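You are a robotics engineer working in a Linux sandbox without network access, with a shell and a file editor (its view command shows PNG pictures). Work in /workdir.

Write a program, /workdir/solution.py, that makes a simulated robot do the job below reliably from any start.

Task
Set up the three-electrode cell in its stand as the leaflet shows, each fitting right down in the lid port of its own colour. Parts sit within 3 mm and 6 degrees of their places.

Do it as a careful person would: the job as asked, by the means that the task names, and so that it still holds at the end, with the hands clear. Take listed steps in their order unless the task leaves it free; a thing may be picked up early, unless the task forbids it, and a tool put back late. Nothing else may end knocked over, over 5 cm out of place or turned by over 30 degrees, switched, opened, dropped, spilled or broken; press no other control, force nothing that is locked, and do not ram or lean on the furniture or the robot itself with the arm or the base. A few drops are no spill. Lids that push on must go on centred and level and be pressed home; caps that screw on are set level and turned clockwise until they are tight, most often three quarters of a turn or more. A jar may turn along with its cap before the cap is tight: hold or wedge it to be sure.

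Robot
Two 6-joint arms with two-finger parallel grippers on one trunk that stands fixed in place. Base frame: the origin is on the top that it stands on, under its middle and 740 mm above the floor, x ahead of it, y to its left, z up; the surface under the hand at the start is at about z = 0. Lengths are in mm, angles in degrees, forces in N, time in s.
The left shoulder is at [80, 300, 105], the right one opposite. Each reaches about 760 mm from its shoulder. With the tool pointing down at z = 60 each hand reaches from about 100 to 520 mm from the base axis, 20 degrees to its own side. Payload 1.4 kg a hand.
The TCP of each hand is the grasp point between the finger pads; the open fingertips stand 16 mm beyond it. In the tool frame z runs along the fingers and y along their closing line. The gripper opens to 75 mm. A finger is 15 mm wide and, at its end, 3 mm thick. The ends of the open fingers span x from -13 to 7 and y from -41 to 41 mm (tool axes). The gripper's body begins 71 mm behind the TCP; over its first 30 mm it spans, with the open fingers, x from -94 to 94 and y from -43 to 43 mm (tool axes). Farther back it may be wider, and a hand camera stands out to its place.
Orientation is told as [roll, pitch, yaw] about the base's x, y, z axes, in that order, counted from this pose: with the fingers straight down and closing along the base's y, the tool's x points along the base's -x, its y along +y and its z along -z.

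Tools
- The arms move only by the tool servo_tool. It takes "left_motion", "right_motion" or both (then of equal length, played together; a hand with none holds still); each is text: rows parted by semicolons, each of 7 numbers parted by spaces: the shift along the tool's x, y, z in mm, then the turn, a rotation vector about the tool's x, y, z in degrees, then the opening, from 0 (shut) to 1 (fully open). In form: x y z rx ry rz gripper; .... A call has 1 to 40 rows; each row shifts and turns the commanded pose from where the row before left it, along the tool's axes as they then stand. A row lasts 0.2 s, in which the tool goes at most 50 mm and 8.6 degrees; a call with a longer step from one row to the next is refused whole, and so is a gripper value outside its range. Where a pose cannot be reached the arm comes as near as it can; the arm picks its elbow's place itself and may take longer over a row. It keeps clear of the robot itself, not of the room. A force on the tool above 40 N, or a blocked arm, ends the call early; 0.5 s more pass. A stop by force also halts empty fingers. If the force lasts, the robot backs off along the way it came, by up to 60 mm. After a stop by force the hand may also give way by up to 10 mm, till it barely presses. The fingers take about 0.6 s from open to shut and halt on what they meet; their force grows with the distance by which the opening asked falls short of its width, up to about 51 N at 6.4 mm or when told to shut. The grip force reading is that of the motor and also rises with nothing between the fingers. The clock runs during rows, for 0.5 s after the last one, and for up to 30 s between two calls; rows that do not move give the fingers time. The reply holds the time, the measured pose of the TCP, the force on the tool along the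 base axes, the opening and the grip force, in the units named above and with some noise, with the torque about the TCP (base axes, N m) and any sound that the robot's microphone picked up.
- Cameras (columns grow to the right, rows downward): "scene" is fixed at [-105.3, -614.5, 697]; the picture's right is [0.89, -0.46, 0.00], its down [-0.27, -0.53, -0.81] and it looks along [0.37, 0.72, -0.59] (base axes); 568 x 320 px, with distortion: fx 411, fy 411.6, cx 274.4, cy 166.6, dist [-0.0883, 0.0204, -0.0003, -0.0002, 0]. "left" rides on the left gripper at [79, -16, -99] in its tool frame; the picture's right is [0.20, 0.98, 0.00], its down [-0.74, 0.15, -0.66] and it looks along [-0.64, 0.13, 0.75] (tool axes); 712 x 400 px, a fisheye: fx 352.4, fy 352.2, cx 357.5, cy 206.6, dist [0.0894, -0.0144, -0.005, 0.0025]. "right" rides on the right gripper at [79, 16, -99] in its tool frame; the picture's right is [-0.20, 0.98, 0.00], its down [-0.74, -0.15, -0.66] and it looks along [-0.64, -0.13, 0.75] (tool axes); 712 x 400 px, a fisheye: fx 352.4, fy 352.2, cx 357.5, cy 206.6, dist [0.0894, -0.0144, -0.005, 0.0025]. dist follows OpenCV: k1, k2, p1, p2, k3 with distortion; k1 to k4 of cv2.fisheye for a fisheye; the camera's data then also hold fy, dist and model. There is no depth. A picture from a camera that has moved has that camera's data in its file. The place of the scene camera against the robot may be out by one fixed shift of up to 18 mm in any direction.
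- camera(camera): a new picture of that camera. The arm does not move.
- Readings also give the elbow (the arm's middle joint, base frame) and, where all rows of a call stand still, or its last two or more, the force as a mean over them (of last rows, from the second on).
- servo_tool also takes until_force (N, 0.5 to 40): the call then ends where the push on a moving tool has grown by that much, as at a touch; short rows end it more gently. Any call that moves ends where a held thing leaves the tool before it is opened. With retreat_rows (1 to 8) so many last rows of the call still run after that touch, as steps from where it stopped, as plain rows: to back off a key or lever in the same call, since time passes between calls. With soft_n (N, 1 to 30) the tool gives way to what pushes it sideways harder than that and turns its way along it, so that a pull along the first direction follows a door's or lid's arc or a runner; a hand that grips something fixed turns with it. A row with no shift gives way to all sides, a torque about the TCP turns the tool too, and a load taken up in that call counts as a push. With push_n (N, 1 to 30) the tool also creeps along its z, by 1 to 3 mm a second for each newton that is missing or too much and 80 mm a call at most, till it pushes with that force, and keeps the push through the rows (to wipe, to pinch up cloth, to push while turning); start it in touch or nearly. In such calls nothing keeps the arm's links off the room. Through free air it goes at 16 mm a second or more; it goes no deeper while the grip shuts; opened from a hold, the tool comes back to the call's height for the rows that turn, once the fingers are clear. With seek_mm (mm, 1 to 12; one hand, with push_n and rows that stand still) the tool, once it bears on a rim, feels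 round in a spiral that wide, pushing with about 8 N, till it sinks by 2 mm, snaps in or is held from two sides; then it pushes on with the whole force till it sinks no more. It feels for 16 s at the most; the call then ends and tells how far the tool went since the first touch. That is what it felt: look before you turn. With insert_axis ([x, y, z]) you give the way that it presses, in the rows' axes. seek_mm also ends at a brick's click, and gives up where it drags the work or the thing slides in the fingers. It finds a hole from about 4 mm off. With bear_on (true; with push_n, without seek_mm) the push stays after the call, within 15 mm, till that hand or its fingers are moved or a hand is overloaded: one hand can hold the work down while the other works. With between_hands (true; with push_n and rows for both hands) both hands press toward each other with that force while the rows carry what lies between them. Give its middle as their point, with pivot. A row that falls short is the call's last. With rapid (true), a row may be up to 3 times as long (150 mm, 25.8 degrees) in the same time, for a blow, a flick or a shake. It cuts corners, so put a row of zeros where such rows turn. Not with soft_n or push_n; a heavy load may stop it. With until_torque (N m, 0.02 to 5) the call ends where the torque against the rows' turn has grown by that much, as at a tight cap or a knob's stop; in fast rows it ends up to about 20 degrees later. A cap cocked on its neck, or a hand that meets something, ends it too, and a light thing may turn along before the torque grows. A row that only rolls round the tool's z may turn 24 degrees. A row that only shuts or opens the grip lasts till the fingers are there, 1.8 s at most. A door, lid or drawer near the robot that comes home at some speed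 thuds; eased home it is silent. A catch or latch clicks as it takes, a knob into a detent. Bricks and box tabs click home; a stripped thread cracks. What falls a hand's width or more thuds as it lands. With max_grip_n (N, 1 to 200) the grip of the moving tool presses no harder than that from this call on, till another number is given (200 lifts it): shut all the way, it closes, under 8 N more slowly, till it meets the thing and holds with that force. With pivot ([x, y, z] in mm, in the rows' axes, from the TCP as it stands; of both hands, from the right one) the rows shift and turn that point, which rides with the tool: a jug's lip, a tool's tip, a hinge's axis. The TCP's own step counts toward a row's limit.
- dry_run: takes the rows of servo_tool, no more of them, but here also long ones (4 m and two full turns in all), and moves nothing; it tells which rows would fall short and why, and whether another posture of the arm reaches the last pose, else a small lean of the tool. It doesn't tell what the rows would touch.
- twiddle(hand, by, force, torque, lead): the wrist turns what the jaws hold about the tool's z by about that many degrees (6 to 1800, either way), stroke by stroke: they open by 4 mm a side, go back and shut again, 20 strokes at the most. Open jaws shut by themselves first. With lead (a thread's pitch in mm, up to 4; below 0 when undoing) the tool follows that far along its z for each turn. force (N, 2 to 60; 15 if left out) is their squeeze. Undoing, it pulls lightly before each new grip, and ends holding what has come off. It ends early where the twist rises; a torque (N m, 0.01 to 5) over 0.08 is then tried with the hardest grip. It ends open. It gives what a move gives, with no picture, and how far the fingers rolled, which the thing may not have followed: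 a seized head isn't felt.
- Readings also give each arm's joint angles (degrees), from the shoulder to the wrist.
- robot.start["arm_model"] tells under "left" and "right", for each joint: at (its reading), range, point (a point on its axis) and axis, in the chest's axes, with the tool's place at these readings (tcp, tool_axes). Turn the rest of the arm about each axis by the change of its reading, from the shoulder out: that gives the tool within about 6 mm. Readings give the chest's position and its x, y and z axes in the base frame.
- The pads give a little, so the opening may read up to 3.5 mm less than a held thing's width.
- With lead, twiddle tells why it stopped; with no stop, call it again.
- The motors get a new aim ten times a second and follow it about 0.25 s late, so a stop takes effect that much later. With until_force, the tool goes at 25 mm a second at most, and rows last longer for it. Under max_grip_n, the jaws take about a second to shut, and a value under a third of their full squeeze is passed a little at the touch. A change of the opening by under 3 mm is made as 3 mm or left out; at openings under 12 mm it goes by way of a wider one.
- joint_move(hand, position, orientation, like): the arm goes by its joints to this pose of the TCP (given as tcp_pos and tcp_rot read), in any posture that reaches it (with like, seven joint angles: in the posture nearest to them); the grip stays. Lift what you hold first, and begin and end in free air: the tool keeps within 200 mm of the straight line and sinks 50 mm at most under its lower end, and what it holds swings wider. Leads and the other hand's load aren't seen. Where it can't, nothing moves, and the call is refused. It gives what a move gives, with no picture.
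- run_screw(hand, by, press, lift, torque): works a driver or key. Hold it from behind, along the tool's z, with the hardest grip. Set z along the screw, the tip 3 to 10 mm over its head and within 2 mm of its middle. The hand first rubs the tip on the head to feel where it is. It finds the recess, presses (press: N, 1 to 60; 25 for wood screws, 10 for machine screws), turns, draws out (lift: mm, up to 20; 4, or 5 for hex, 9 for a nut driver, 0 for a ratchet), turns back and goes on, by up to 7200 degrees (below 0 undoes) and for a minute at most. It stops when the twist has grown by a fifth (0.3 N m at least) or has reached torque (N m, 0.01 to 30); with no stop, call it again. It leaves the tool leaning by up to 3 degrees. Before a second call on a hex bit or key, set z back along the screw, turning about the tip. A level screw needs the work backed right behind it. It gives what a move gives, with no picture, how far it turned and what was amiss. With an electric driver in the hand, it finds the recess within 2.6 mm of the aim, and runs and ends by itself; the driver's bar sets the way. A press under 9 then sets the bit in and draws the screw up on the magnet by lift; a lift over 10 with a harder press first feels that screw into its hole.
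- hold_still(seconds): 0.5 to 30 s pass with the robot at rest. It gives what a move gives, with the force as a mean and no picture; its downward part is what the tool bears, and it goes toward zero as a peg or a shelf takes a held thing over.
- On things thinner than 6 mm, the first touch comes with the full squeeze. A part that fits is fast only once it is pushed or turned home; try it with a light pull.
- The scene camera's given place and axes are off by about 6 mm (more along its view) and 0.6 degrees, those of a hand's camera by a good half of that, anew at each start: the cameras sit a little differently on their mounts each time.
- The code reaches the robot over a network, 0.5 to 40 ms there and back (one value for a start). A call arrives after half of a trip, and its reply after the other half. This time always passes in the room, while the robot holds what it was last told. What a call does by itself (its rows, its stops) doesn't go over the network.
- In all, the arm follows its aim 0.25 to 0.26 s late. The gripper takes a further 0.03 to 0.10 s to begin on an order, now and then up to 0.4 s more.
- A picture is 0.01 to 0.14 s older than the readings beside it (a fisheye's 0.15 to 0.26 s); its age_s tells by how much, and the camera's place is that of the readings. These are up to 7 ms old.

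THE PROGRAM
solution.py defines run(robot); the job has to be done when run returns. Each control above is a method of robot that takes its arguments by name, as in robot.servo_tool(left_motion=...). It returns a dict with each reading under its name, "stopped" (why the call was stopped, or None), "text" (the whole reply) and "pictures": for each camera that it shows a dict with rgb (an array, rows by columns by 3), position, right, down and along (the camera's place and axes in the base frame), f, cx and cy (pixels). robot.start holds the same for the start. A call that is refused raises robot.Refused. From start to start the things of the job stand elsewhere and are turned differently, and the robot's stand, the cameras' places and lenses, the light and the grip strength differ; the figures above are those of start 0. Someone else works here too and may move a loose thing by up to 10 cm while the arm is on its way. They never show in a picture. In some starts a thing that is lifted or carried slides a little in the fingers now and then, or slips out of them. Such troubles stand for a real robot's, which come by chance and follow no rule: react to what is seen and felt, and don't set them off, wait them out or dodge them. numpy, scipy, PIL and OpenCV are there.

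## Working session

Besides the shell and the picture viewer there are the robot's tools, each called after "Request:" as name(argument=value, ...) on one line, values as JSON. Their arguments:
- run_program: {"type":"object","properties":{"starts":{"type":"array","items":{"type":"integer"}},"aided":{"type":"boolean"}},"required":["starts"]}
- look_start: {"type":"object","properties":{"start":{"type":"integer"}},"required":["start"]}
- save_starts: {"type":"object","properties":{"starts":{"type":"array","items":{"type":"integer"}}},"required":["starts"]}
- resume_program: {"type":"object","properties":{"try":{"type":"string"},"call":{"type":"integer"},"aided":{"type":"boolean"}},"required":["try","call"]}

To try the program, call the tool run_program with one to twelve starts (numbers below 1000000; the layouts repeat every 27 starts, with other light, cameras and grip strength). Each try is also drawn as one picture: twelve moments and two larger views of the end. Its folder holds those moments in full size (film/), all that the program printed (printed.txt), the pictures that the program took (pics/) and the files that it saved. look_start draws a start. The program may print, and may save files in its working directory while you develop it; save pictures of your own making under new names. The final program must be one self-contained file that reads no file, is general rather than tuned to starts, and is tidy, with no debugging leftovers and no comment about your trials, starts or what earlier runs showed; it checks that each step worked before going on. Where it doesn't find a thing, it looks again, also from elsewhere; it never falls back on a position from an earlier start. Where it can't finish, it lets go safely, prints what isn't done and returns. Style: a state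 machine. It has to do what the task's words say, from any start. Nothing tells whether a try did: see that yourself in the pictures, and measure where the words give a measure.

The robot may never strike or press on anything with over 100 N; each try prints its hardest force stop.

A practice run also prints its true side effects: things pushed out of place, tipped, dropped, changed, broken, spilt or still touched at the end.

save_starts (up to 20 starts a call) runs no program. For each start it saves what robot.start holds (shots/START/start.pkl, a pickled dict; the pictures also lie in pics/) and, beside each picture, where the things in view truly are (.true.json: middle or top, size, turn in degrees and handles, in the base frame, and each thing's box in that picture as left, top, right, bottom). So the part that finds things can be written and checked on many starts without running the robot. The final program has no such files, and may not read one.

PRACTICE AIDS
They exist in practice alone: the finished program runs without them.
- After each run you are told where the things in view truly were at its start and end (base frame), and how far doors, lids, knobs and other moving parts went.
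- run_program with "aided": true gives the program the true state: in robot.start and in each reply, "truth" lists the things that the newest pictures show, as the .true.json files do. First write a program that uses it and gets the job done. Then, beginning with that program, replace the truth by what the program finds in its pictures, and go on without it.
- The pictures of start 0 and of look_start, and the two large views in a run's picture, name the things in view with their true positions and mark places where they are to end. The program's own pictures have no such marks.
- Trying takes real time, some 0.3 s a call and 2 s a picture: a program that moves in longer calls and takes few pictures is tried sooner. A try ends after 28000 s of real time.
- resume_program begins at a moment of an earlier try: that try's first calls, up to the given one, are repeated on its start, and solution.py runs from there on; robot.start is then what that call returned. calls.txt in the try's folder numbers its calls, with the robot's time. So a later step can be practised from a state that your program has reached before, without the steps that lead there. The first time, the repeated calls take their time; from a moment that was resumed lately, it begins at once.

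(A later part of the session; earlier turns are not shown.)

```bash
cd /workdir; ls; ls src dev runs; wc -l src/*.py; cat dev/build.py; cat dev/x_log.py
```

```text
dev
pics
runs
shots
solution.py
src
start0
dev:
an1.py
ana.py
base0.py
build.py
cal.py
cal2.py
cam.py
edge.py
fing.py
fing2.py
geo.py
geo2.py
kin.py
lib.py
m2.py
m3.py
model.py
mont.py
plantest.py
plot.py
raw.py
refine.py
replay.py
replay2.py
tab.py
v1.py
v2.py
v3.py
v4.py
v4x.py
v5.py
v6.py
x_collect.py
x_fric.py
x_log.py

runs:
002_start1
004_start0
005_start0
006_start0
007_start0
008_start15
008_start18
008_start2
009_start13
009_start18
009_start2
009_start20
010_start18
010_start20
011_start20
012_start20

src:
10_geometry.py
20_arm.py
30_room.py
40_view.py
45_shapes.py
50_fit.py
55_model.py
60_eyes.py
70_plan.py
80_job.py
   93 src/10_geometry.py
  255 src/20_arm.py
  102 src/30_room.py
   89 src/40_view.py
  202 src/45_shapes.py
  164 src/50_fit.py
  116 src/55_model.py
  178 src/60_eyes.py
  160 src/70_plan.py
  325 src/80_job.py
 1684 total
import sys,glob
def source(extra=(),skip=()):
    fs=[f for f in sorted(glob.glob('/workdir/src/*.py')) if not any(s in f for s in skip)]+list(extra)
    return ''.join(open(f).read() for f in fs)
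if __name__=='__main__':
    extra=[a for a in sys.argv[1:] if not a.startswith('-')]
    open('/workdir/solution.py','w').write(source(extra))


import pickle, time, traceback
TRUE = {'cell stand':'stand','cell lid':'lid','glass cell':'cell','electrode holder':'rack','port stopper':'black','gas tube':'yellow','counter electrode':'red','reference electrode':'blue','working electrode':'green'}
class Tap:
    def __init__(s, robot):
        s.robot, s.start, s.log, s.truth = robot, robot.start, [], {}
    def __getattr__(s, name):
        def call(**kw):
            r = getattr(s.robot, name)(**kw); s.log.append((name, kw, r))
            if r.get('stopped'): print('   STOP', len(s.log), r['stopped'])
            for w in ('thud', 'click', 'crack', 'sound', 'hear', 'out of reach'):
                if w in r.get('text', ''): print('   TEXT', len(s.log), [l for l in r['text'].split('\n') if w in l]); break
            for t in r.get('truth') or []:
                o = s.truth.get(t['name']); s.truth[t['name']] = t
                if o and t['name'] in TRUE and TRUE[t['name']] != s.job.name and norm(np.subtract(o['centre'], t['centre'])) > 1.8: print('   TRUTH moved', len(s.log), t['name'], o['centre'], t['centre'], t['tilt'])
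            return r
        return call
def run(robot):
    tap = Tap(robot); t0 = time.time(); log = []
    def note(*w): log.append(' '.join(map(str, (len(tap.log),) + w)))
    globals()['note'] = note; globals()['print'] = lambda *w: (note(*w), __import__('builtins').print(*w))[0]
    look = Eyes.look
    def spy(self, arm):
        seen = look(self, arm); note('   look', sum(c[0] == 'camera' for c in tap.log), arm.side[0], ' '.join(n[:3] + '-+'[int(v)] for n, v in seen.items())); return seen
    Eyes.look = spy
    try:
        tap.job = Job(tap); tap.job.run()
    except Exception:
        print(traceback.format_exc()[-900:])
    Eyes.look = look
    print('todo', tap.job.todo, 'calls', len(tap.log), 'pics', sum(c[0] == 'camera' for c in tap.log), 'real %.0f' % (time.time() - t0))
    if not hasattr(robot, 'offline'):
        open('notes.txt', 'w').write('\n'.join(log) + '\n'); pickle.dump((robot.start, tap.log), open('log.pkl', 'wb'))
    else: robot.notes = log
    return tap.job
```

```bash
cd /workdir; cat src/10_geometry.py src/20_arm.py src/30_room.py
```

```text
import numpy as np
import cv2
from scipy.spatial.transform import Rotation

RAD = np.pi / 180
UNITS = np.array([1, 1, 1, RAD, RAD, RAD])
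UP = np.array([0, 0, 1.0])
RNG = np.random.default_rng(0)


class Trouble(Exception):
    """A step did not work out; the state machine decides what comes next."""


# ---------------------------------------------------------------- geometry

def shift(p):
    p = np.asarray(p, float)
    M = np.zeros(p.shape[:-1] + (4, 4)) + np.eye(4)
    M[..., :3, 3] = p
    return M


def turn(axis, angle):
    angle = np.asarray(angle, float)
    M = np.zeros(angle.shape + (4, 4)) + np.eye(4)
    i, j = (axis + 1) % 3, (axis + 2) % 3
    M[..., i, i] = M[..., j, j] = np.cos(angle)
    M[..., j, i] = np.sin(angle)
    M[..., i, j] = -M[..., j, i]
    return M


def inv(M):
    return np.linalg.inv(M)


def apply(M, X):
    """Carries points (n, 3) by one pose or by a stack of poses."""
    return np.asarray(X, float) @ np.swapaxes(M[..., :3, :3], -1, -2) + M[..., None, :3, 3]


def small(d):
    """The pose made of a shift d[:3] and a rotation vector d[3:]."""
    d = np.asarray(d, float)
    M = shift(d[..., :3])
    M[..., :3, :3] = Rotation.from_rotvec(d[..., 3:].reshape(-1, 3)).as_matrix().reshape(d.shape[:-1] + (3, 3))
    return M


def unsmall(M):
    w = Rotation.from_matrix(M[..., :3, :3].reshape(-1, 3, 3)).as_rotvec()
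    return np.concatenate([M[..., :3, 3], w.reshape(M.shape[:-2] + (3,))], -1)


def spread_about(M, sigma):
    """The covariance of a small pose that has the deviations sigma (mm, degrees) in the axes of the frame M."""
    H = unsmall(M @ small(1e-4 * np.diag(sigma * UNITS)) @ inv(M)) / 1e-4
    return H.T @ H


def norm(X):
    return np.linalg.norm(X, axis=-1)


def unit(X):
    return X / (norm(X)[..., None] + 1e-12)


def wrap(angle, period=2 * np.pi):
    return (angle + period / 2) % period - period / 2


def upright(x, y, z, yaw):
    return shift(np.stack(np.broadcast_arrays(x, y, z), -1)) @ turn(2, yaw)


def yaw_of(M):
    return np.arctan2(M[..., 1, 0], M[..., 0, 0])


def lean_of(M):
    return np.arccos(np.clip(M[..., 2, 2], -1, 1))


def hand_pose(p, yaw, tilt):
    """The tool at p with level jaws, its fingers raised from straight down by tilt towards yaw."""
    return shift(p) @ turn(2, yaw) @ turn(1, np.pi - np.asarray(tilt))


def between(A, B, n):
    """n poses along the straight line from A to B, both ends included."""
    return A @ small(np.linspace(0, 1, n)[:, None] * unsmall(inv(A) @ B))


# ---------------------------------------------------------------- the arms

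LINKS = np.array([[0, 0, 0], [20, 0, 105], [0, 0, 264], [-60, 0, 245], [0, 0, 74], [0, 0, 0.]])
AXES = (2, 1, 1, 1, 0, 2)
TOOL = np.array([44.1, 0, 166.3])
USED = [0, 1, 3, 4, 5, 6]
OPEN = 75.0
RUN_UP = 18
LINK_BALLS = {
    0: [(0, 0, 35, 48), (20, 0, 105, 50)],
    1: [(0, 0, z, 40) for z in (60, 110, 160, 210)] + [(0, 0, 264, 46)],
    2: [(-60, 0, z, 38) for z in (40, 90, 140, 190, 245)],
    3: [(-35, 0, 35, 36), (-60, 0, 74, 42)],
}
# Cuts through a finger: z, near x, far x, thickness.
FINGER = np.array([[16, 6.7, -5.5, 2.8], [8, 7.2, -11.6, 3.9], [0, 7.6, -17.8, 5], [-10, 8, -25.4, 7.5],
                   [-22, 9, -35, 13], [-38, 10, -50, 20], [-58, 12, -75, 28]])
MASSES = ((1, (0, 0, 130), 1.2), (2, (-50, 0, 130), 1.0), (3, (-40, 0, 60), 0.45), (5, (0, 0, 70), 0.9))

# What sets the true arm apart from its readings: the base's pose, the joints' zeros, their play and their give under
# load, the camera's seat, and a rest in the joints and at the tool that changes as the arm moves.
BASE, ZERO, PLAY, GIVE, SEAT, REST = (slice(k, k + 6) for k in range(0, 36, 6))
STRAY = slice(36, 39)
ERROR_UNITS = np.r_[UNITS, [RAD] * 18, UNITS, [RAD] * 6, 1, 1, 1]
ERROR_MEAN = ERROR_UNITS * np.r_[0, 0, 0, 0, -0.9, 0, [0] * 6, 0, 0.3, 0, 0.25, 0.2, 0, 0, 0.04, 0.06, 0.3, 0.4, 0, [0] * 15]
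ERROR_SIGMA = ERROR_UNITS * np.r_[20, 20, 12, 0.5, 0.6, 0.3, 1.2, 0.8, 1.2, 3.5, 3, 3, 0, 0.15, 0.1, 0.15, 0.15, 0.2,
                                  0, 0.05, 0.1, 0.4, 0.4, 0.4, 1.8, 1.8, 4.2, 0.35, 0.35, 0.35,
                                  0.1, 0.1, 0.12, 0.2, 0.2, 0.2, 0.6, 0.6, 0.6]


class Arm:
    """One arm: its kinematics, its shape, and moves that make up for the friction of its joints."""

    def __init__(self, robot, side):
        self.robot, self.side, self.other = robot, side, None
        model = robot.start["arm_model"][side]
        self.mirror = model["axis"][0][2]
        self.base = np.array(model["point"][0]) * [1, 1, 0]
        ends = (np.array(model["range"])[USED].T - [0, 0, 0, 0, 90, 0]) * RAD
        ends[:, [0, 4, 5]] *= self.mirror
        self.ends = np.sort(ends, 0)
        self.low = np.maximum(self.ends[0], np.array([-115, -50, 32, -180, -180, -180]) * RAD)
        self.high = np.minimum(self.ends[1], np.array([115, 180, 180, 180, 180, 180]) * RAD)
        self.read(robot.start)
        self.mount = inv(self.tcp) @ camera_pose(robot.start["pictures"][side])
        self.error = ERROR_MEAN.copy()
        self.aim = self.tcp
        self.opening = self.width / OPEN
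        self.sag = np.zeros(6)
        self.drag = np.array([0.3, 0.8, 0.9, 0.8, 0.5, 0.7]) * RAD
        self.doubt = np.tile(np.diag([0.5, 0.2]) ** 2, (6, 1, 1))

    def read(self, reply):
        self.reply = reply
        self.tcp = shift(reply[self.side + "_tcp_pos"])
        rotation = Rotation.from_euler("xyz", reply[self.side + "_tcp_rot"], degrees=True)
        self.tcp[:3, :3] = rotation.as_matrix() * [-1, 1, -1]
        joints = (np.array(reply[self.side + "_joint angles"])[USED] - [0, 0, 0, 0, 90, 0]) * RAD
        joints[[0, 4, 5]] *= self.mirror
        solved = self.ik(self.tcp)
        self.q = solved if np.abs(solved - joints).max() < RAD else joints
        self.width = reply[self.side + "_gripper_width"]
        self.force = np.array(reply[self.side + "_contact_force"])

    def frames(self, q):
        """The frames of the six links and of the tool, as the readings have them."""
        M, out = shift(self.base), []
        for j in range(6):
            M = M @ shift(LINKS[j]) @ turn(AXES[j], q[..., j])
            out.append(M)
        return out + [M @ shift(TOOL)]

    def fk(self, q):
        return self.frames(q)[-1]

    def true_frames(self, q, error=None):
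        """Where the links and the tool really are at the readings q."""
        error = self.error if error is None else error
        frames, load = self.frames(q), np.zeros(q.shape)
        for link, centre, mass in MASSES:
            at = apply(frames[link], [centre])[..., 0, :]
            for j in range(1, link + 1):
                lever, axis = at - frames[j][..., :3, 3], frames[j][..., :3, AXES[j]]
                load[..., j] += 0.00981 * mass * (lever[..., 0] * axis[..., 1] - lever[..., 1] * axis[..., 0])
        bent = q + error[..., ZERO] + error[..., REST] + error[..., PLAY] * np.tanh(load / 0.1) + error[..., GIVE] * load
        seat = shift(self.base + error[..., STRAY]) @ small(error[..., BASE]) @ shift(-self.base)
        return [seat @ M for M in self.frames(bent)]

    def hand(self, q=None):
        return self.true_frames(self.q if q is None else q)[-1]

    def lens_seat(self, error=None):
        return self.mount @ small((self.error if error is None else error)[..., SEAT])

    def solve(self, T):
        """The readings at which the tool really is at T."""
        aim = T
        for _ in range(4):
            q = self.ik(aim)
            aim = aim @ inv(self.hand(np.nan_to_num(q))) @ T
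        return np.where(np.isnan(q), q, self.ik(aim))

    def ik(self, T):
        """Joint angles with the elbow up; NaN where the pose is out of reach."""
        R = T[..., :3, :3]
        wrist = T[..., :3, 3] - R @ TOOL - self.base
        pan = np.arctan2(wrist[..., 1], wrist[..., 0])
        R = turn(2, -pan)[..., :3, :3] @ R
        pitch = np.arctan2(R[..., 0, 2], R[..., 2, 2]) % (2 * np.pi)
        u = norm(wrist[..., :2]) - LINKS[1, 0] - LINKS[4, 2] * np.sin(pitch)
        v = wrist[..., 2] - LINKS[1, 2] - LINKS[4, 2] * np.cos(pitch)
        a, b = norm(LINKS[2:4])
        with np.errstate(invalid="ignore"):
            bend = np.arccos((u * u + v * v - a * a - b * b) / (2 * a * b))
        shoulder = np.arctan2(u, v) - np.arctan2(b * np.sin(bend), a + b * np.cos(bend))
        elbow = bend - np.arctan2(LINKS[3, 0], LINKS[3, 2])
        return np.stack([pan, shoulder, elbow, pitch - shoulder - elbow, -np.arcsin(np.clip(R[..., 1, 2], -1, 1)),
                         np.arctan2(R[..., 1, 0], R[..., 1, 1])], -1)

    def spare(self, q):
        """How far the joints are from their ends, in degrees, and the wrist from coming over the base."""
        pitch = np.cumsum(q[..., 1:4], -1)
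        radius = LINKS[1, 0] + np.sin(pitch) @ LINKS[2:5, 2] + np.cos(pitch) @ LINKS[2:5, 0]
        spare = np.minimum(np.minimum(q - self.low, self.high - q).min(-1) / RAD, (radius - 70) / 3)
        return np.nan_to_num(spare, nan=-99)

    def hand_balls(self, width):
        """The gripper as balls (x, y, z, radius) in the tool frame."""
        balls = [(-44, 0, z, 35) for z in (-170, -140, -110)]
        balls += [(x, y, -80, 21) for x in (-72, -44, -16) for y in (-28, 0, 28)]
        eye = self.mount[:3, 3]
        balls += [(*(eye + k * ([-15, 0, -125] - eye)), r) for k, r in ((0, 19), (0.3, 12), (0.55, 12), (0.8, 12))]
        for z, near, far, thick in FINGER:
            r = thick / 2
            for x in np.linspace(near - r, far + r, 2 if z > 10 else 3):
                balls += [(x, side * (width / 2 + r), min(z, 16 - r), r) for side in (-1, 1)]
        return np.array(balls, float)

    def balls(self, frames, in_hand):
        """The links and the balls that ride with the tool, in the base frame: centres and radii."""
        groups = [(frames[j], np.array(b, float)) for j, b in LINK_BALLS.items()] + [(frames[-1], in_hand)]
        return (np.concatenate([apply(M, b[:, :3]) for M, b in groups], -2),
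                np.concatenate([b[:, 3] for _, b in groups]))

    def play(self, poses, **options):
        """Sends commanded poses, one to a row. Returns False if the robot stopped or fell short."""
        for first in range(0, len(poses), 40):
            chunk = np.concatenate([self.aim[None], poses[first:first + 40]])
            steps = unsmall(inv(chunk[:-1]) @ chunk[1:]) / UNITS
            rows = "; ".join(" ".join("%.4f" % v for v in (*step, self.opening)) for step in steps)
            reply = self.robot.servo_tool(**{self.side + "_motion": rows}, **options)
            self.read(reply)
            self.other.read(reply)
            self.aim = chunk[-1]
            if self.reply["stopped"] or "out of reach" in self.reply["text"]:
                self.aim = self.fk(self.q + self.sag)
                self.doubt[:, 0, 0] += 0.5
                return False
        return True

    def commands(self, q):
        return self.fk(np.clip(q + self.sag, self.ends[0] + 0.3 * RAD, self.ends[1] - 0.3 * RAD))

    def paced(self, poses, speed):
        """Rows along a dense line of poses, easing in and out; speed is in mm/s."""
        poses = np.concatenate([self.aim[None], poses])
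        steps = unsmall(inv(poses[:-1]) @ poses[1:])
        rows = np.maximum(norm(steps[:, :3]) / (0.2 * speed), norm(steps[:, 3:]) / (min(8, 0.1 * speed) * RAD))
        along = np.r_[0, np.cumsum(rows + 1e-9)]
        count = int(np.ceil(along[-1]))
        pace = np.r_[0.35, 0.7, np.ones(count - 2), 0.7, 0.35] if count > 2 else np.ones(count)
        at = np.interp(np.cumsum(pace) / pace.sum() * along[-1], along, np.arange(len(along)))
        k = np.minimum(at.astype(int), len(steps) - 1)
        return poses[k] @ small(steps[k] * (at - k)[:, None])

    def follow(self, path, speed, **options):
        """Runs along a dense line of joint angles, leading each joint by its friction, and rests at its end."""
        start, goal = self.q, path[-1]
        path = np.concatenate([start[None], path])
        edge, lead = start.copy(), np.zeros_like(path)
        for k in range(1, len(path)):
            moved = np.abs(path[k] - edge) > 0.06 * RAD
            lead[k] = np.where(moved, np.sign(path[k] - edge), lead[k - 1])
            edge = np.where(moved, path[k], edge)
        push = path[1:] + lead[1:] * self.drag
        if speed < 50:
            early = lead[np.argmax(lead != 0, 0), np.arange(6)]
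            push = path[1:] + np.where(lead[1:] != 0, lead[1:], early) * self.drag
            rows = [self.paced(self.commands(start + early * self.drag)[None], 100)]
            rested, self.aim = self.aim, rows[0][-1]
            rows.append(self.paced(self.commands(push), speed))
            self.aim = rested
        else:
            rows = [self.paced(self.commands(push), speed)]
        rows += [self.commands(np.array([push[-1]] * 3 + [goal]))]
        if not self.play(np.concatenate(rows), **options):
            return False
        self.learn(goal - self.q, lead[-1], np.abs(goal - start).max() / RAD)
        return True

    def learn(self, miss, way, travel):
        """Updates each joint's sag and friction from what it missed its goal by."""
        for j in np.flatnonzero(way):
            self.doubt[j] += np.diag([0.03 ** 2 + min(0.02 * travel, 0.3) ** 2, 0.02 ** 2])
            h = np.array([1, way[j]])
            gain = self.doubt[j] @ h / (h @ self.doubt[j] @ h + 0.08 ** 2)
            self.doubt[j] -= np.outer(gain, h @ self.doubt[j])
            change = gain * np.clip(miss[j], -1.5 * RAD, 1.5 * RAD)
            self.sag[j] += change[0]
            self.drag[j] = np.clip(self.drag[j] + change[1], 0.05 * RAD, 2 * RAD)

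    def slide(self, T, speed, **options):
        """Takes the tool along a straight line to the true pose T."""
        here = self.hand()
        step = unsmall(inv(here) @ T) / UNITS
        path = self.solve(between(here, T, int(max(norm(step[:3]) / 3, norm(step[3:]))) + 2)[1:])
        if self.spare(path).min() < min(self.spare(self.q), 0) - 2:
            raise Trouble("the %s arm cannot reach there" % self.side)
        return self.follow(path, speed, **options)

    def stroke(self, T, point, axis, beyond=0):
        """Backs off against axis and runs in again, so that a point on the tool comes to rest where the tool at T has it,
        or passes there and goes on beyond. Joints start with a jerk, so each one either gets a run-up or is left alone."""
        line = self.solve(shift(np.r_[-RUN_UP, np.linspace(0, beyond, 6)][:, None] * axis) @ T)
        if self.spare(line).min() < -2:
            raise Trouble("the %s arm cannot reach there" % self.side)
        goal, run = line[1].copy(), line[1] - line[0]
        tip = self.hand(goal + np.vstack([np.zeros(6), 1e-4 * np.eye(6)])) @ shift(point)
        J = (unsmall(inv(tip[0]) @ tip[1:]) * [1, 1, 1, 25, 25, 25]).T / 1e-4
        idle = np.abs(run) < 0.25 * RAD
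        for still in (idle, idle & (np.arange(6) > 3), idle & False):
            change = np.where(still, self.q - goal, 0)
            change[~still] = np.linalg.lstsq(J[:, ~still], -J @ change, rcond=1e-3)[0]
            if norm(J @ change) < 0.35:
                break
        goal += change
        run = np.where(still, 0, np.where(idle, 1, np.sign(run)) * np.maximum(np.abs(run), RAD))
        path = goal - np.linspace(1, 0, 9)[1:, None] * run
        if beyond:
            path = np.vstack([path, goal + np.where(idle, 0, line[2:] - line[1])])
        return self.follow(np.linspace(self.q, goal - run, 6)[1:], 60) and self.follow(path, 25)

    def grip(self, width, force=200):
        """Sets the jaws and waits for them."""
        self.opening = width / OPEN
        self.play(np.array([self.aim] * (8 if width == 0 else 4)), max_grip_n=force)


def camera_pose(picture):
    u, _, vt = np.linalg.svd(np.array([picture["right"], picture["down"], picture["along"]], float).T)
    M = shift(picture["position"])
    M[:3, :3] = u @ vt
    return M


# ---------------------------------------------------------------- keeping clear

POLE = np.array([[0, 0, 35, 58]] + [[-0.15 * z, 0, z, 52] for z in range(90, 560, 50)], float)


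CLUTTER = 150


def block_gaps(blocks, points):
    """The distance of points from the nearest block (x, y, yaw, half length, half width, rounding, top)."""
    gap = np.full(points.shape[:-1], 999.0)
    for x, y, yaw, a, b, r, top in blocks:
        u, v = points[..., 0] - x, points[..., 1] - y
        c, s = np.cos(yaw), np.sin(yaw)
        side = np.hypot(np.maximum(np.abs(u * c + v * s) - a, 0), np.maximum(np.abs(v * c - u * s) - b, 0)) - r
        above = points[..., 2] - top
        gap = np.minimum(gap, np.where((side > 0) & (above > 0), np.hypot(side, above), np.maximum(side, above)))
    return gap


class Room:
    """What one arm must keep clear of: the table, blocks on it, the camera pole and the other arm's balls.

    Outside the open areas, which are given as blocks too, it also stays above whatever else may stand on the table.
    """

    def __init__(self, arm, blocks, others, in_hand, areas):
        self.arm, self.blocks, self.in_hand, self.areas = arm, blocks, in_hand, areas
        self.others = np.vstack([POLE, others])

    def clearance(self, q):
        """The least gap around the arm for each row of joint angles."""
        if len(q) > 1000:
            return np.concatenate([self.clearance(q[k:k + 1000]) for k in range(0, len(q), 1000)])
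        valid = self.arm.spare(q) > -1
        centres, radii = self.arm.balls(self.arm.true_frames(q[valid]), self.in_hand)
        foot, upper = len(LINK_BALLS[0]), len(LINK_BALLS[0]) + len(LINK_BALLS[1])
        hand = len(radii) - len(self.in_hand)
        near = np.minimum(block_gaps(self.blocks, centres[:, foot:]), centres[:, foot:, 2] + 4) - radii[foot:]
        low = np.maximum(centres[:, upper:, 2] - CLUTTER, -block_gaps(self.areas, centres[:, upper:])) - radii[upper:]
        apart = distances(centres[:, foot:], self.others[:, :3]) - radii[foot:, None] - self.others[:, 3]
        own = distances(centres[:, hand:], centres[:, :upper]) - radii[hand:, None] - radii[:upper]
        gap = np.full(len(q), -99.0)
        gap[valid] = np.min([near.min(1), low.min(1) + 10, apart.min((1, 2)) - 10, own.min((1, 2)) + 5], 0)
        return gap

    def apart(self, q):
        """The least gap between the arm and the other arm."""
        centres, radii = self.arm.balls(self.arm.true_frames(q), self.in_hand)
        return (distances(centres, self.others[len(POLE):, :3]) - radii[:, None] - self.others[len(POLE):, 3]).min((1, 2))

    def passable(self, a, b, margin):
        """Which of the straight lines in joint space from a to b are free."""
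        a, b = np.broadcast_arrays(a, b)
        free = np.ones(len(a), bool)
        steps = int(np.abs(b - a).max(initial=0) / (2 * RAD)) + 2
        for part in (np.array([0.5]), np.linspace(0.1, 0.9, 6), np.linspace(0, 1, steps)):
            k = np.flatnonzero(free)
            if len(k):
                q = a[k, None] + part[:, None] * (b[k] - a[k])[:, None]
                free[k] = self.clearance(q.reshape(-1, 6)).reshape(len(k), -1).min(1) > margin
        return free

    def route(self, start, goal, level=None):
        """A dense free line of joint angles. With level, a tool pose, the tool keeps that pose's lean on the way."""
        margin = min(20, self.clearance(np.array([start, goal])).min() - 1.5)
        corners = [start, goal] if self.passable(start[None], goal[None], margin)[0] else self.detour(start, goal, margin, level)
        return np.concatenate([np.linspace(a, b, int(np.abs(b - a).max() / RAD) + 2)[1:] for a, b in zip(corners, corners[1:])])

    def detour(self, start, goal, margin, level):
        arm, n = self.arm, 600
        ends = np.array([start, goal])
        if level is None:
            stops = ends[RNG.integers(0, 2, n)] + RNG.normal(0, 1, (n, 6)) * RNG.uniform(5, 35, (n, 1)) * RAD
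        else:
            T = arm.fk(start + RNG.choice([0, 0, 0.3, 0.5, 0.7, 1, 1], (n, 1)) * (goal - start))
            places = T[:, :3, 3] + RNG.normal(0, 1, (n, 3)) * RNG.uniform(10, 90, (n, 1)) + [0, 0, 30]
            stops = arm.ik(shift(places) @ turn(2, yaw_of(T) - yaw_of(level) + RNG.normal(0, 0.15, n)) @ shift(-level[:3, 3]) @ level)
        stops = stops[arm.spare(stops) > 2]
        stops = stops[self.clearance(stops) > margin]
        stops = stops[np.argsort(effort(stops - start) + effort(stops - goal))[:160]]
        leave, reach = self.passable(start[None], stops, margin), self.passable(stops, goal[None], margin)
        if (leave & reach).any():
            return [start, stops[np.argmax(leave & reach)], goal]
        a, b = (g.ravel() for g in np.meshgrid(np.flatnonzero(leave), np.flatnonzero(reach)))
        best = np.argsort(effort(stops[a] - start) + effort(stops[a] - stops[b]) + effort(stops[b] - goal))[:600]
        a, b = stops[a[best]], stops[b[best]]
        free = self.passable(a, b, margin)
        if not free.any():
            raise Trouble("no free way for the %s arm" % arm.side)
        return [start, a[np.argmax(free)], b[np.argmax(free)], goal]


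def distances(A, B):
    square = (A * A).sum(-1)[..., :, None] + (B * B).sum(-1)[..., None, :] - 2 * A @ np.swapaxes(B, -1, -2)
    return np.sqrt(np.maximum(square, 0))


def effort(change):
    return norm(change * [1, 1, 1, 0.6, 0.5, 0.3])
```

```bash
cd /workdir; cat src/40_view.py src/45_shapes.py
```

```text
# ---------------------------------------------------------------- pictures

class Lens:
    """The fisheye of a hand camera, and the part of its picture that the own gripper hides."""

    def __init__(self, picture, arm):
        self.f = np.array([picture["f"], picture.get("fy", picture["f"])])
        self.c = np.array([picture["cx"], picture["cy"]])
        self.k = np.array(picture["dist"])
        self.size = np.array(picture["rgb"].shape[1::-1])
        self.hidden = self.gripper_mask(arm.lens_seat(), arm.width)

    def pixel(self, X):
        r = np.hypot(X[..., 0], X[..., 1]) + 1e-9
        t = np.minimum(np.arctan2(r, X[..., 2]), 1.5)
        t2, k = t * t, self.k
        return X[..., :2] * (t * (1 + t2 * (k[0] + t2 * (k[1] + t2 * (k[2] + t2 * k[3])))) / r)[..., None] * self.f + self.c

    def ray(self, uv):
        m = (np.asarray(uv, float) - self.c) / self.f
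        d = t = norm(m)[..., None] + 1e-12
        for _ in range(12):
            t2, k = t * t, self.k
            t = d / (1 + t2 * (k[0] + t2 * (k[1] + t2 * (k[2] + t2 * k[3]))))
        return np.concatenate([m / d * np.sin(t), np.cos(t)], -1)

    def holds(self, uv, border=3):
        return ((uv > border) & (uv < self.size - 1 - border)).all(-1)

    def gripper_mask(self, mount, width):
        mask = np.zeros(self.size[::-1], np.uint8)
        parts = [[(x, side * (width / 2 + y), z) for z, near, far, thick in FINGER[k:k + 2] for x in (near, far) for y in (0, thick)]
                 for side in (-1, 1) for k in range(len(FINGER) - 1)]
        parts += [[(x, y, z) for x, z in ((-80, -58), (12, -58), (12, -90)) for y in (y0, y0 + 20)] for y0 in range(-70, 70, 20)]
        for part in parts:
            cv2.fillConvexPoly(mask, cv2.convexHull(self.pixel(apply(inv(mount), part)).astype(np.int32)), 1)
        return cv2.dilate(mask, np.ones((7, 7), np.uint8)) > 0

    def usable(self, uv):
        ok = self.holds(uv)
        k = np.clip(np.rint(uv).astype(int), 0, self.size - 1)
        return ok & ~self.hidden[k[..., 1], k[..., 0]]

    def shows(self, eye, points, border, reach):
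        """Which points a camera at eye has well inside its picture and within reach."""
        X = apply(inv(eye), points)
        uv = self.pixel(X)
        return self.usable(uv) & self.holds(uv, border) & (norm(X) < reach)


TABLE = np.array([95, 118, 138], np.float32)


class View:
    """A hand camera's picture, its colours set right by the table's."""

    def __init__(self, picture, arm, fingers=False):
        self.lens, self.arm = Lens(picture, arm), arm
        rgb = np.asarray(picture["rgb"], np.float32)
        self.rgb = rgb * TABLE / self.table_colour(rgb, arm.hand() @ arm.lens_seat())
        self.lens.hidden &= not fingers
        self.image = cv2.GaussianBlur(138 * (self.rgb / 138) ** 1.5, (0, 0), 0.6)
        self.slopes, self.maps = {}, None

    def table_colour(self, rgb, eye):
        """The commonest bluish colour among the pixels that look onto the table."""
        uv = np.mgrid[4:self.lens.size[0]:8, 4:self.lens.size[1]:8].reshape(2, -1).T
        rays = self.lens.ray(uv) @ eye[:3, :3].T
        foot = eye[:3, 3] - rays * (eye[2, 3] / np.minimum(rays[:, 2:], -1e-3))
        on = (foot[:, 0] > 0) & (foot[:, 0] < 650) & (np.abs(foot[:, 1]) < 700) & ~self.lens.hidden[uv[:, 1], uv[:, 0]]
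        colours = rgb[uv[on, 1], uv[on, 0]] + 1
        blue = np.log(colours[:, 2] / colours[:, 0])
        colours = colours[(colours[:, 1] > 35) & (blue < 0.8)]
        if len(colours) < 100:
            return TABLE
        blue = np.log(colours[:, 2] / colours[:, 0])
        return np.median(colours[blue > np.percentile(blue, 85) - 0.1], 0)

    def slope(self, blur):
        """The colour gradients, along columns and rows, of the picture blurred by so many pixels."""
        if blur not in self.slopes:
            soft = cv2.GaussianBlur(self.rgb, (0, 0), blur)
            slopes = np.stack([cv2.Sobel(soft, cv2.CV_32F, 1 - k, k, scale=blur * 2.5 / 8) for k in (0, 1)], 2)
            slopes[self.lens.hidden] = 0
            slopes[[0, -1]] = slopes[:, [0, -1]] = 0
            self.slopes[blur] = slopes
        return self.slopes[blur]


# ---------------------------------------------------------------- what the things look like

# How an edge shows: the mix of red, green and blue that is greater on its inner side.
LIGHT, DARK, RED, GREEN, BLUE, YELLOW, GLASS, LINE, WIRE, ANY, BARE, METAL = range(12)
MIX = np.array([[0.33, 0.4, 0.27], [-0.33, -0.4, -0.27], [0.6, -0.5, -0.3], [-0.6, 0.7, -0.5], [-0.7, -0.2, 0.6],
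                [0.45, 0.3, -0.75], [0.9, 0.9, -0.8], [0.6, 0.8, 0.5], [-0.6, -0.8, -0.5], [0.33, 0.4, 0.27]], np.float32)


class Shape:
    """A thing as edge samples to fit, solids that hide them, groups of spots of one look to find it by (tried at
    the yaws), and blocks (middle along y, half length, half width, rounding, top) to keep clear of."""

    def __init__(self):
        self.samples, self.sides, self.tubes, self.boxes = [], [], [], []
        self.spots, self.yaws, self.blocks = [], np.arange(0, 360, 8), []

    def add(self, points, along, out, faces, look, outline):
        """An outline shows where just one of its two faces does, any other edge where both do."""
        n = len(points)
        self.samples.append(np.hstack([np.broadcast_to(v, (n, 3)) for v in (points, along, out, *faces)]
                                      + [np.tile([look, outline], (n, 1))]))

    def ring(self, centre, r, look, n, wall=0, cap=1, outline=False, inward=False):
        """A level circle between a cap that faces up or down and a wall that faces out, in or (0) is not there."""
        a = (np.arange(n) + 0.3) * 2 * np.pi / n
        out = np.c_[np.cos(a), np.sin(a), 0 * a]
        side = wall * out if wall else cap * UP
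        self.add(centre + r * out, np.cross(UP, out), side + cap * UP if outline else -out if inward else out,
                 (side, cap * UP), look, outline)

    def cylinder(self, r, low, high, look, step, rims=(-1, 1), solid=True, bevel=0.2):
        for cap in rims:
            self.ring([0, 0, high - bevel if cap > 0 else low + bevel], r - bevel, look, int(np.clip(2 * np.pi * r / step, 10, 72)), 1, cap, True)
        self.sides += [(r, z, look) for z in np.linspace(low + 1.5, high - 1.5, int((high - low) / step + 0.01))]
        if solid:
            self.tubes.append((r, 0, low, high, look))

    def box(self, low, high, look, step):
        low, high = np.array(low, float), np.array(high, float)
        self.boxes.append((low, high))
        for i in range(3):
            e, f, g = np.roll(np.eye(3), -i, 0)
            t = np.linspace(low[i] + 3, high[i] - 3, int((high[i] - low[i]) / step + 0.01))
            for a, b in ((-1, -1), (-1, 1), (1, -1), (1, 1)):
                at = (low + high) / 2 * (1 - e) + (high - low) / 2 * (a * f + b * g)
                if i < 2:
                    self.add(at + t[:, None] * e, e, a * f + b * g, (a * f, b * g), look, True)

    def edges(self, eye):
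        """All samples as (point, tangent, outward, look), and which of them show from eye."""
        E = np.vstack(self.samples)
        sight = unit(eye - E[:, :3])
        one, two = (E[:, 9:12] * sight).sum(1), (E[:, 12:15] * sight).sum(1)
        shows = np.where(E[:, 16] > 0, (one * two < 0) & (np.minimum(abs(one), abs(two)) > 0.03), (one > 0.1) & (two > 0.1))
        E = E[:, np.r_[:9, 15]]
        if self.sides:
            r, z, look = np.array(self.sides * 2).T
            a = np.arctan2(eye[1], eye[0]) + np.repeat([1, -1], len(self.sides)) * np.arccos(np.minimum(r / (norm(eye[:2]) + 1e-6), 1))
            out = np.c_[np.cos(a), np.sin(a), 0 * a]
            E = np.vstack([E, np.c_[r[:, None] * out + z[:, None] * UP, 0 * out + UP, out, look]])
            shows = np.r_[shows, norm(eye[:2]) > r + 2]
        shows &= ~self.hides(E[:, :3], eye, -0.35)
        coloured = (E[:, 9] >= RED) & (E[:, 9] <= YELLOW)
        shows &= ~(coloured & self.hides(E[:, :3], E[:, :3] + 30 * unit(E[:, :3] - eye), -0.35, RED, YELLOW))
        return E, shows

    def hides(self, points, eye, grow, first=LIGHT, last=ANY):
        """Which points lie behind the solids, grown by so many mm, when seen from eye."""
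        d = eye - points + 1e-9
        hidden = np.zeros(len(points), bool)
        for r, bore, low, high, look in self.tubes:
            if first <= look <= last:
                t = np.sort([(low - grow - points[:, 2]) / d[:, 2], (high + grow - points[:, 2]) / d[:, 2]], 0)
                t0, t1 = np.maximum(t[0], 0), np.minimum(t[1], 1)
                nearest = np.clip(-(points[:, :2] * d[:, :2]).sum(1) / (d[:, :2] ** 2).sum(1), t0, t1)
                off = [norm(points[:, :2] + k[:, None] * d[:, :2]) for k in (nearest, t0, t1)]
                hidden |= (t1 > t0) & (off[0] < r + grow) & (np.maximum(off[1], off[2]) > bore - grow * (bore > 0))
        for low, high in self.boxes if first == LIGHT else []:
            t = np.sort([(low - grow - points) / d, (high + grow - points) / d], 0)
            hidden |= np.minimum(t[1].min(1), 1) > np.maximum(t[0].max(1), 0)
        return hidden


def circle(r, z, n, at=(0, 0)):
    a = (np.arange(n) + 0.5) * 2 * np.pi / n
    return np.c_[at[0] + r * np.cos(a), at[1] + r * np.sin(a), z + 0 * a]


def mirrored(points):
    return np.unique([(x * i, y * j, z) for x, y, z in points for i in (-1, 1) for j in (-1, 1)], axis=0)


# The fittings in the leaflet's order: their ports on the lid, slots along the rack, heights and lengths below the collar.
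PORTS = dict(black=(0, -17.5), yellow=(0, 17.5), red=(-17.5, 0), blue=(17.5, 0), green=(0, 0))
SLOTS = dict(black=0, yellow=80, red=-80, blue=40, green=-40)
LOOKS = dict(black=DARK, yellow=YELLOW, red=RED, blue=BLUE, green=GREEN)
HEAD_TOP = dict(black=15, yellow=30, red=44, blue=58, green=72)
SHAFT = dict(black=17, yellow=62, red=62, blue=62, green=62)
RACK_TOP, LID_TOP = 78, 20


def stand_shape():
    s = Shape()
    s.ring([0, 0, 35], 36.83, LIGHT, 64, 1, 1, True)
    s.ring([0, 0, 33.4], 29, LIGHT, 64, -1, 1, True)
    s.ring([0, 0, 15.5], 36.83, LIGHT, 64, 1)
    s.ring([0, 0, 15.5], 29, LIGHT, 64, -1, inward=True)
    for screw in mirrored([(58, 43, 15.75)]):
        s.ring(screw, 2.86, LIGHT, 8)
    s.box([-69.8, -54.8, 4.05], [69.8, 54.8, 14.33], DARK, 6)
    s.tubes += [(36.83, 29, 15.5, 33.4, LIGHT), (36.83, 30.6, 15.5, 35, LIGHT)]
    s.spots = [(LIGHT, circle(33, 35, 14)), (DARK, mirrored([(64, 49, 15), (64, 20, 15), (45, 49, 15), (20, 50, 15)])),
               (BARE, mirrored([(80, 45, 5), (80, 15, 5), (60, 65, 5), (25, 65, 5)]))]
    s.blocks = [(0, 70, 55, 0, 16), (0, 0, 0, 37, 35)]
    return s


def lid_shape():
    s = Shape()
    s.cylinder(29.5, 9.4, LID_TOP, LIGHT, 3)
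    s.tubes.append((25.5, 0, 0, 9.4, LIGHT))
    for name, at in PORTS.items():
        s.ring([*at, LID_TOP], 7.93, LOOKS[name], 20)
        s.ring([*at, LID_TOP], 4.46, LOOKS[name], 12, inward=True)
        s.spots.append((LOOKS[name], circle(6, LID_TOP, 5, at)))
    s.spots += [(LIGHT, circle(22, LID_TOP, 4)), (BARE, circle(42, 10, 8))]
    s.blocks = [(0, 0, 0, 29.5, LID_TOP)]
    return s


def cell_shape():
    s = Shape()
    s.cylinder(28.5, 0, 70, GLASS, 3, (-1,), False)
    s.ring([0, 0, 69.3], 28.3, GLASS, 56)
    s.ring([0, 0, 69.3], 25.9, GLASS, 56, inward=True)
    s.ring([0, 0, 3.7], 25.25, GLASS, 48)
    for z in (29.2, 39.2, 49.2):
        s.ring([0, 0, z], 28.6, LINE, 56, 1)
    s.spots = [(GLASS, circle(20, 4, 10)), (GLASS, circle(22, 40, 8)), (GLASS, circle(26, 69, 10)), (BARE, circle(35, 0, 16))]
    s.blocks, s.yaws = [(0, 0, 0, 28.5, 70)], [0]
    return s


def rack_shape():
    s = Shape()
    s.boxes = np.array([[(-115, -35, 0), (115, 35, 8)], [(-105, -15, 62), (105, 15, RACK_TOP)],
                        [(-105, -15, 0), (-95, 15, 62)], [(95, -15, 0), (105, 15, 62)]], float)
    s.spots = [(METAL, mirrored([(98, 8, RACK_TOP), (60, 8, RACK_TOP), (20, 8, RACK_TOP)])),
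               (BARE, mirrored([(100, 50, 0), (40, 50, 0), (128, 20, 0)]))]
    s.blocks, s.yaws = [(0, 115, 35, 0, 8), (0, 105, 15, 0, RACK_TOP)], np.arange(0, 360, 3)
    return s


def leaflet_shape():
    """Its origin is the middle of its lower edge; the sheet leans back along y."""
    s = Shape()
    s.spots = [(LIGHT, [(x, 6, 10) for x in np.linspace(-200, 200, 11)]),
               (LIGHT, [(x, 0.55 * z, z) for x in (-200, -70, 70, 200) for z in (60, 120, 180)]),
               (DARK, [(x, 0.55 * z, z) for x in (140, 193) for z in (35, 55, 75)]),
               (BARE, [(x, -14, 0) for x in np.linspace(-200, 200, 11)]),
               (BARE, [(x, y, 0) for x in (-226, 226) for y in (-5, 5)])]
    s.blocks = [(97 + 0.27 * z, 215, 97 - 0.27 * z, 0, z + 45) for z in range(0, 265, 45)]
    s.yaws = np.arange(-170, -10, 3)
    return s


def fitting_shape(name):
    """Its origin is under its collar, where it rests on the rack or the lid."""
    s, top, look = Shape(), HEAD_TOP[name], LOOKS[name]
    if name == "black":
        s.cylinder(6, 0, top, DARK, 1.5, bevel=0.4)
        s.cylinder(3, -SHAFT[name], 0, DARK, 1.5, (-1,))
        s.blocks = [(0, 0, 0, 6, top)]
        return s
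    s.cylinder(5.2, 0, 3.5, look, 1.5, (-1,))
    s.cylinder(4, 3.5, top - 20, look, 2, ())
    s.cylinder(6, top - 20, top, look, 1.5, bevel=0.45)
    if name == "red":
        s.cylinder(2.95, 14 - SHAFT[name], 0, ANY, 2, ())
    else:
        s.cylinder(2.95, -SHAFT[name], 0, DARK if name == "green" else GLASS, 2, (-1,), name == "green")
    if name == "blue":
        s.cylinder(0.01, -52, 0, WIRE, 3, (), False)
    s.blocks = [(0, 0, 0, 6, top), (0, 0, 0, 2, top + 8)]
    return s


def fingers_shape(width):
    s = Shape()
    for side in (-1, 1):
        corners = np.array([[-28.5, 0, -14], [-5.5, 0, 16], [6.7, 0, 16], [6.7, 2.8, 16], [7.6, 4.95, 0]])
        corners = (corners + [0, width / 2, 0]) * [1, side, 1]
        outward = [0, -side, 0], [0, -side, 0], [1, 0, 1], [0, side, 0]
        for a, b, n, out in zip(corners, corners[1:], (14, 6, 2, 10), outward):
            s.add(np.linspace(a, b, n + 2)[1:-1], unit(b - a), out, ([1, 0, -1],) * 2, DARK, False)
    return s


SHAPES = dict(stand=stand_shape(), lid=lid_shape(), rack=rack_shape(), **{name: fitting_shape(name) for name in list(PORTS)[::-1]},
              cell=cell_shape(), leaflet=leaflet_shape())
```

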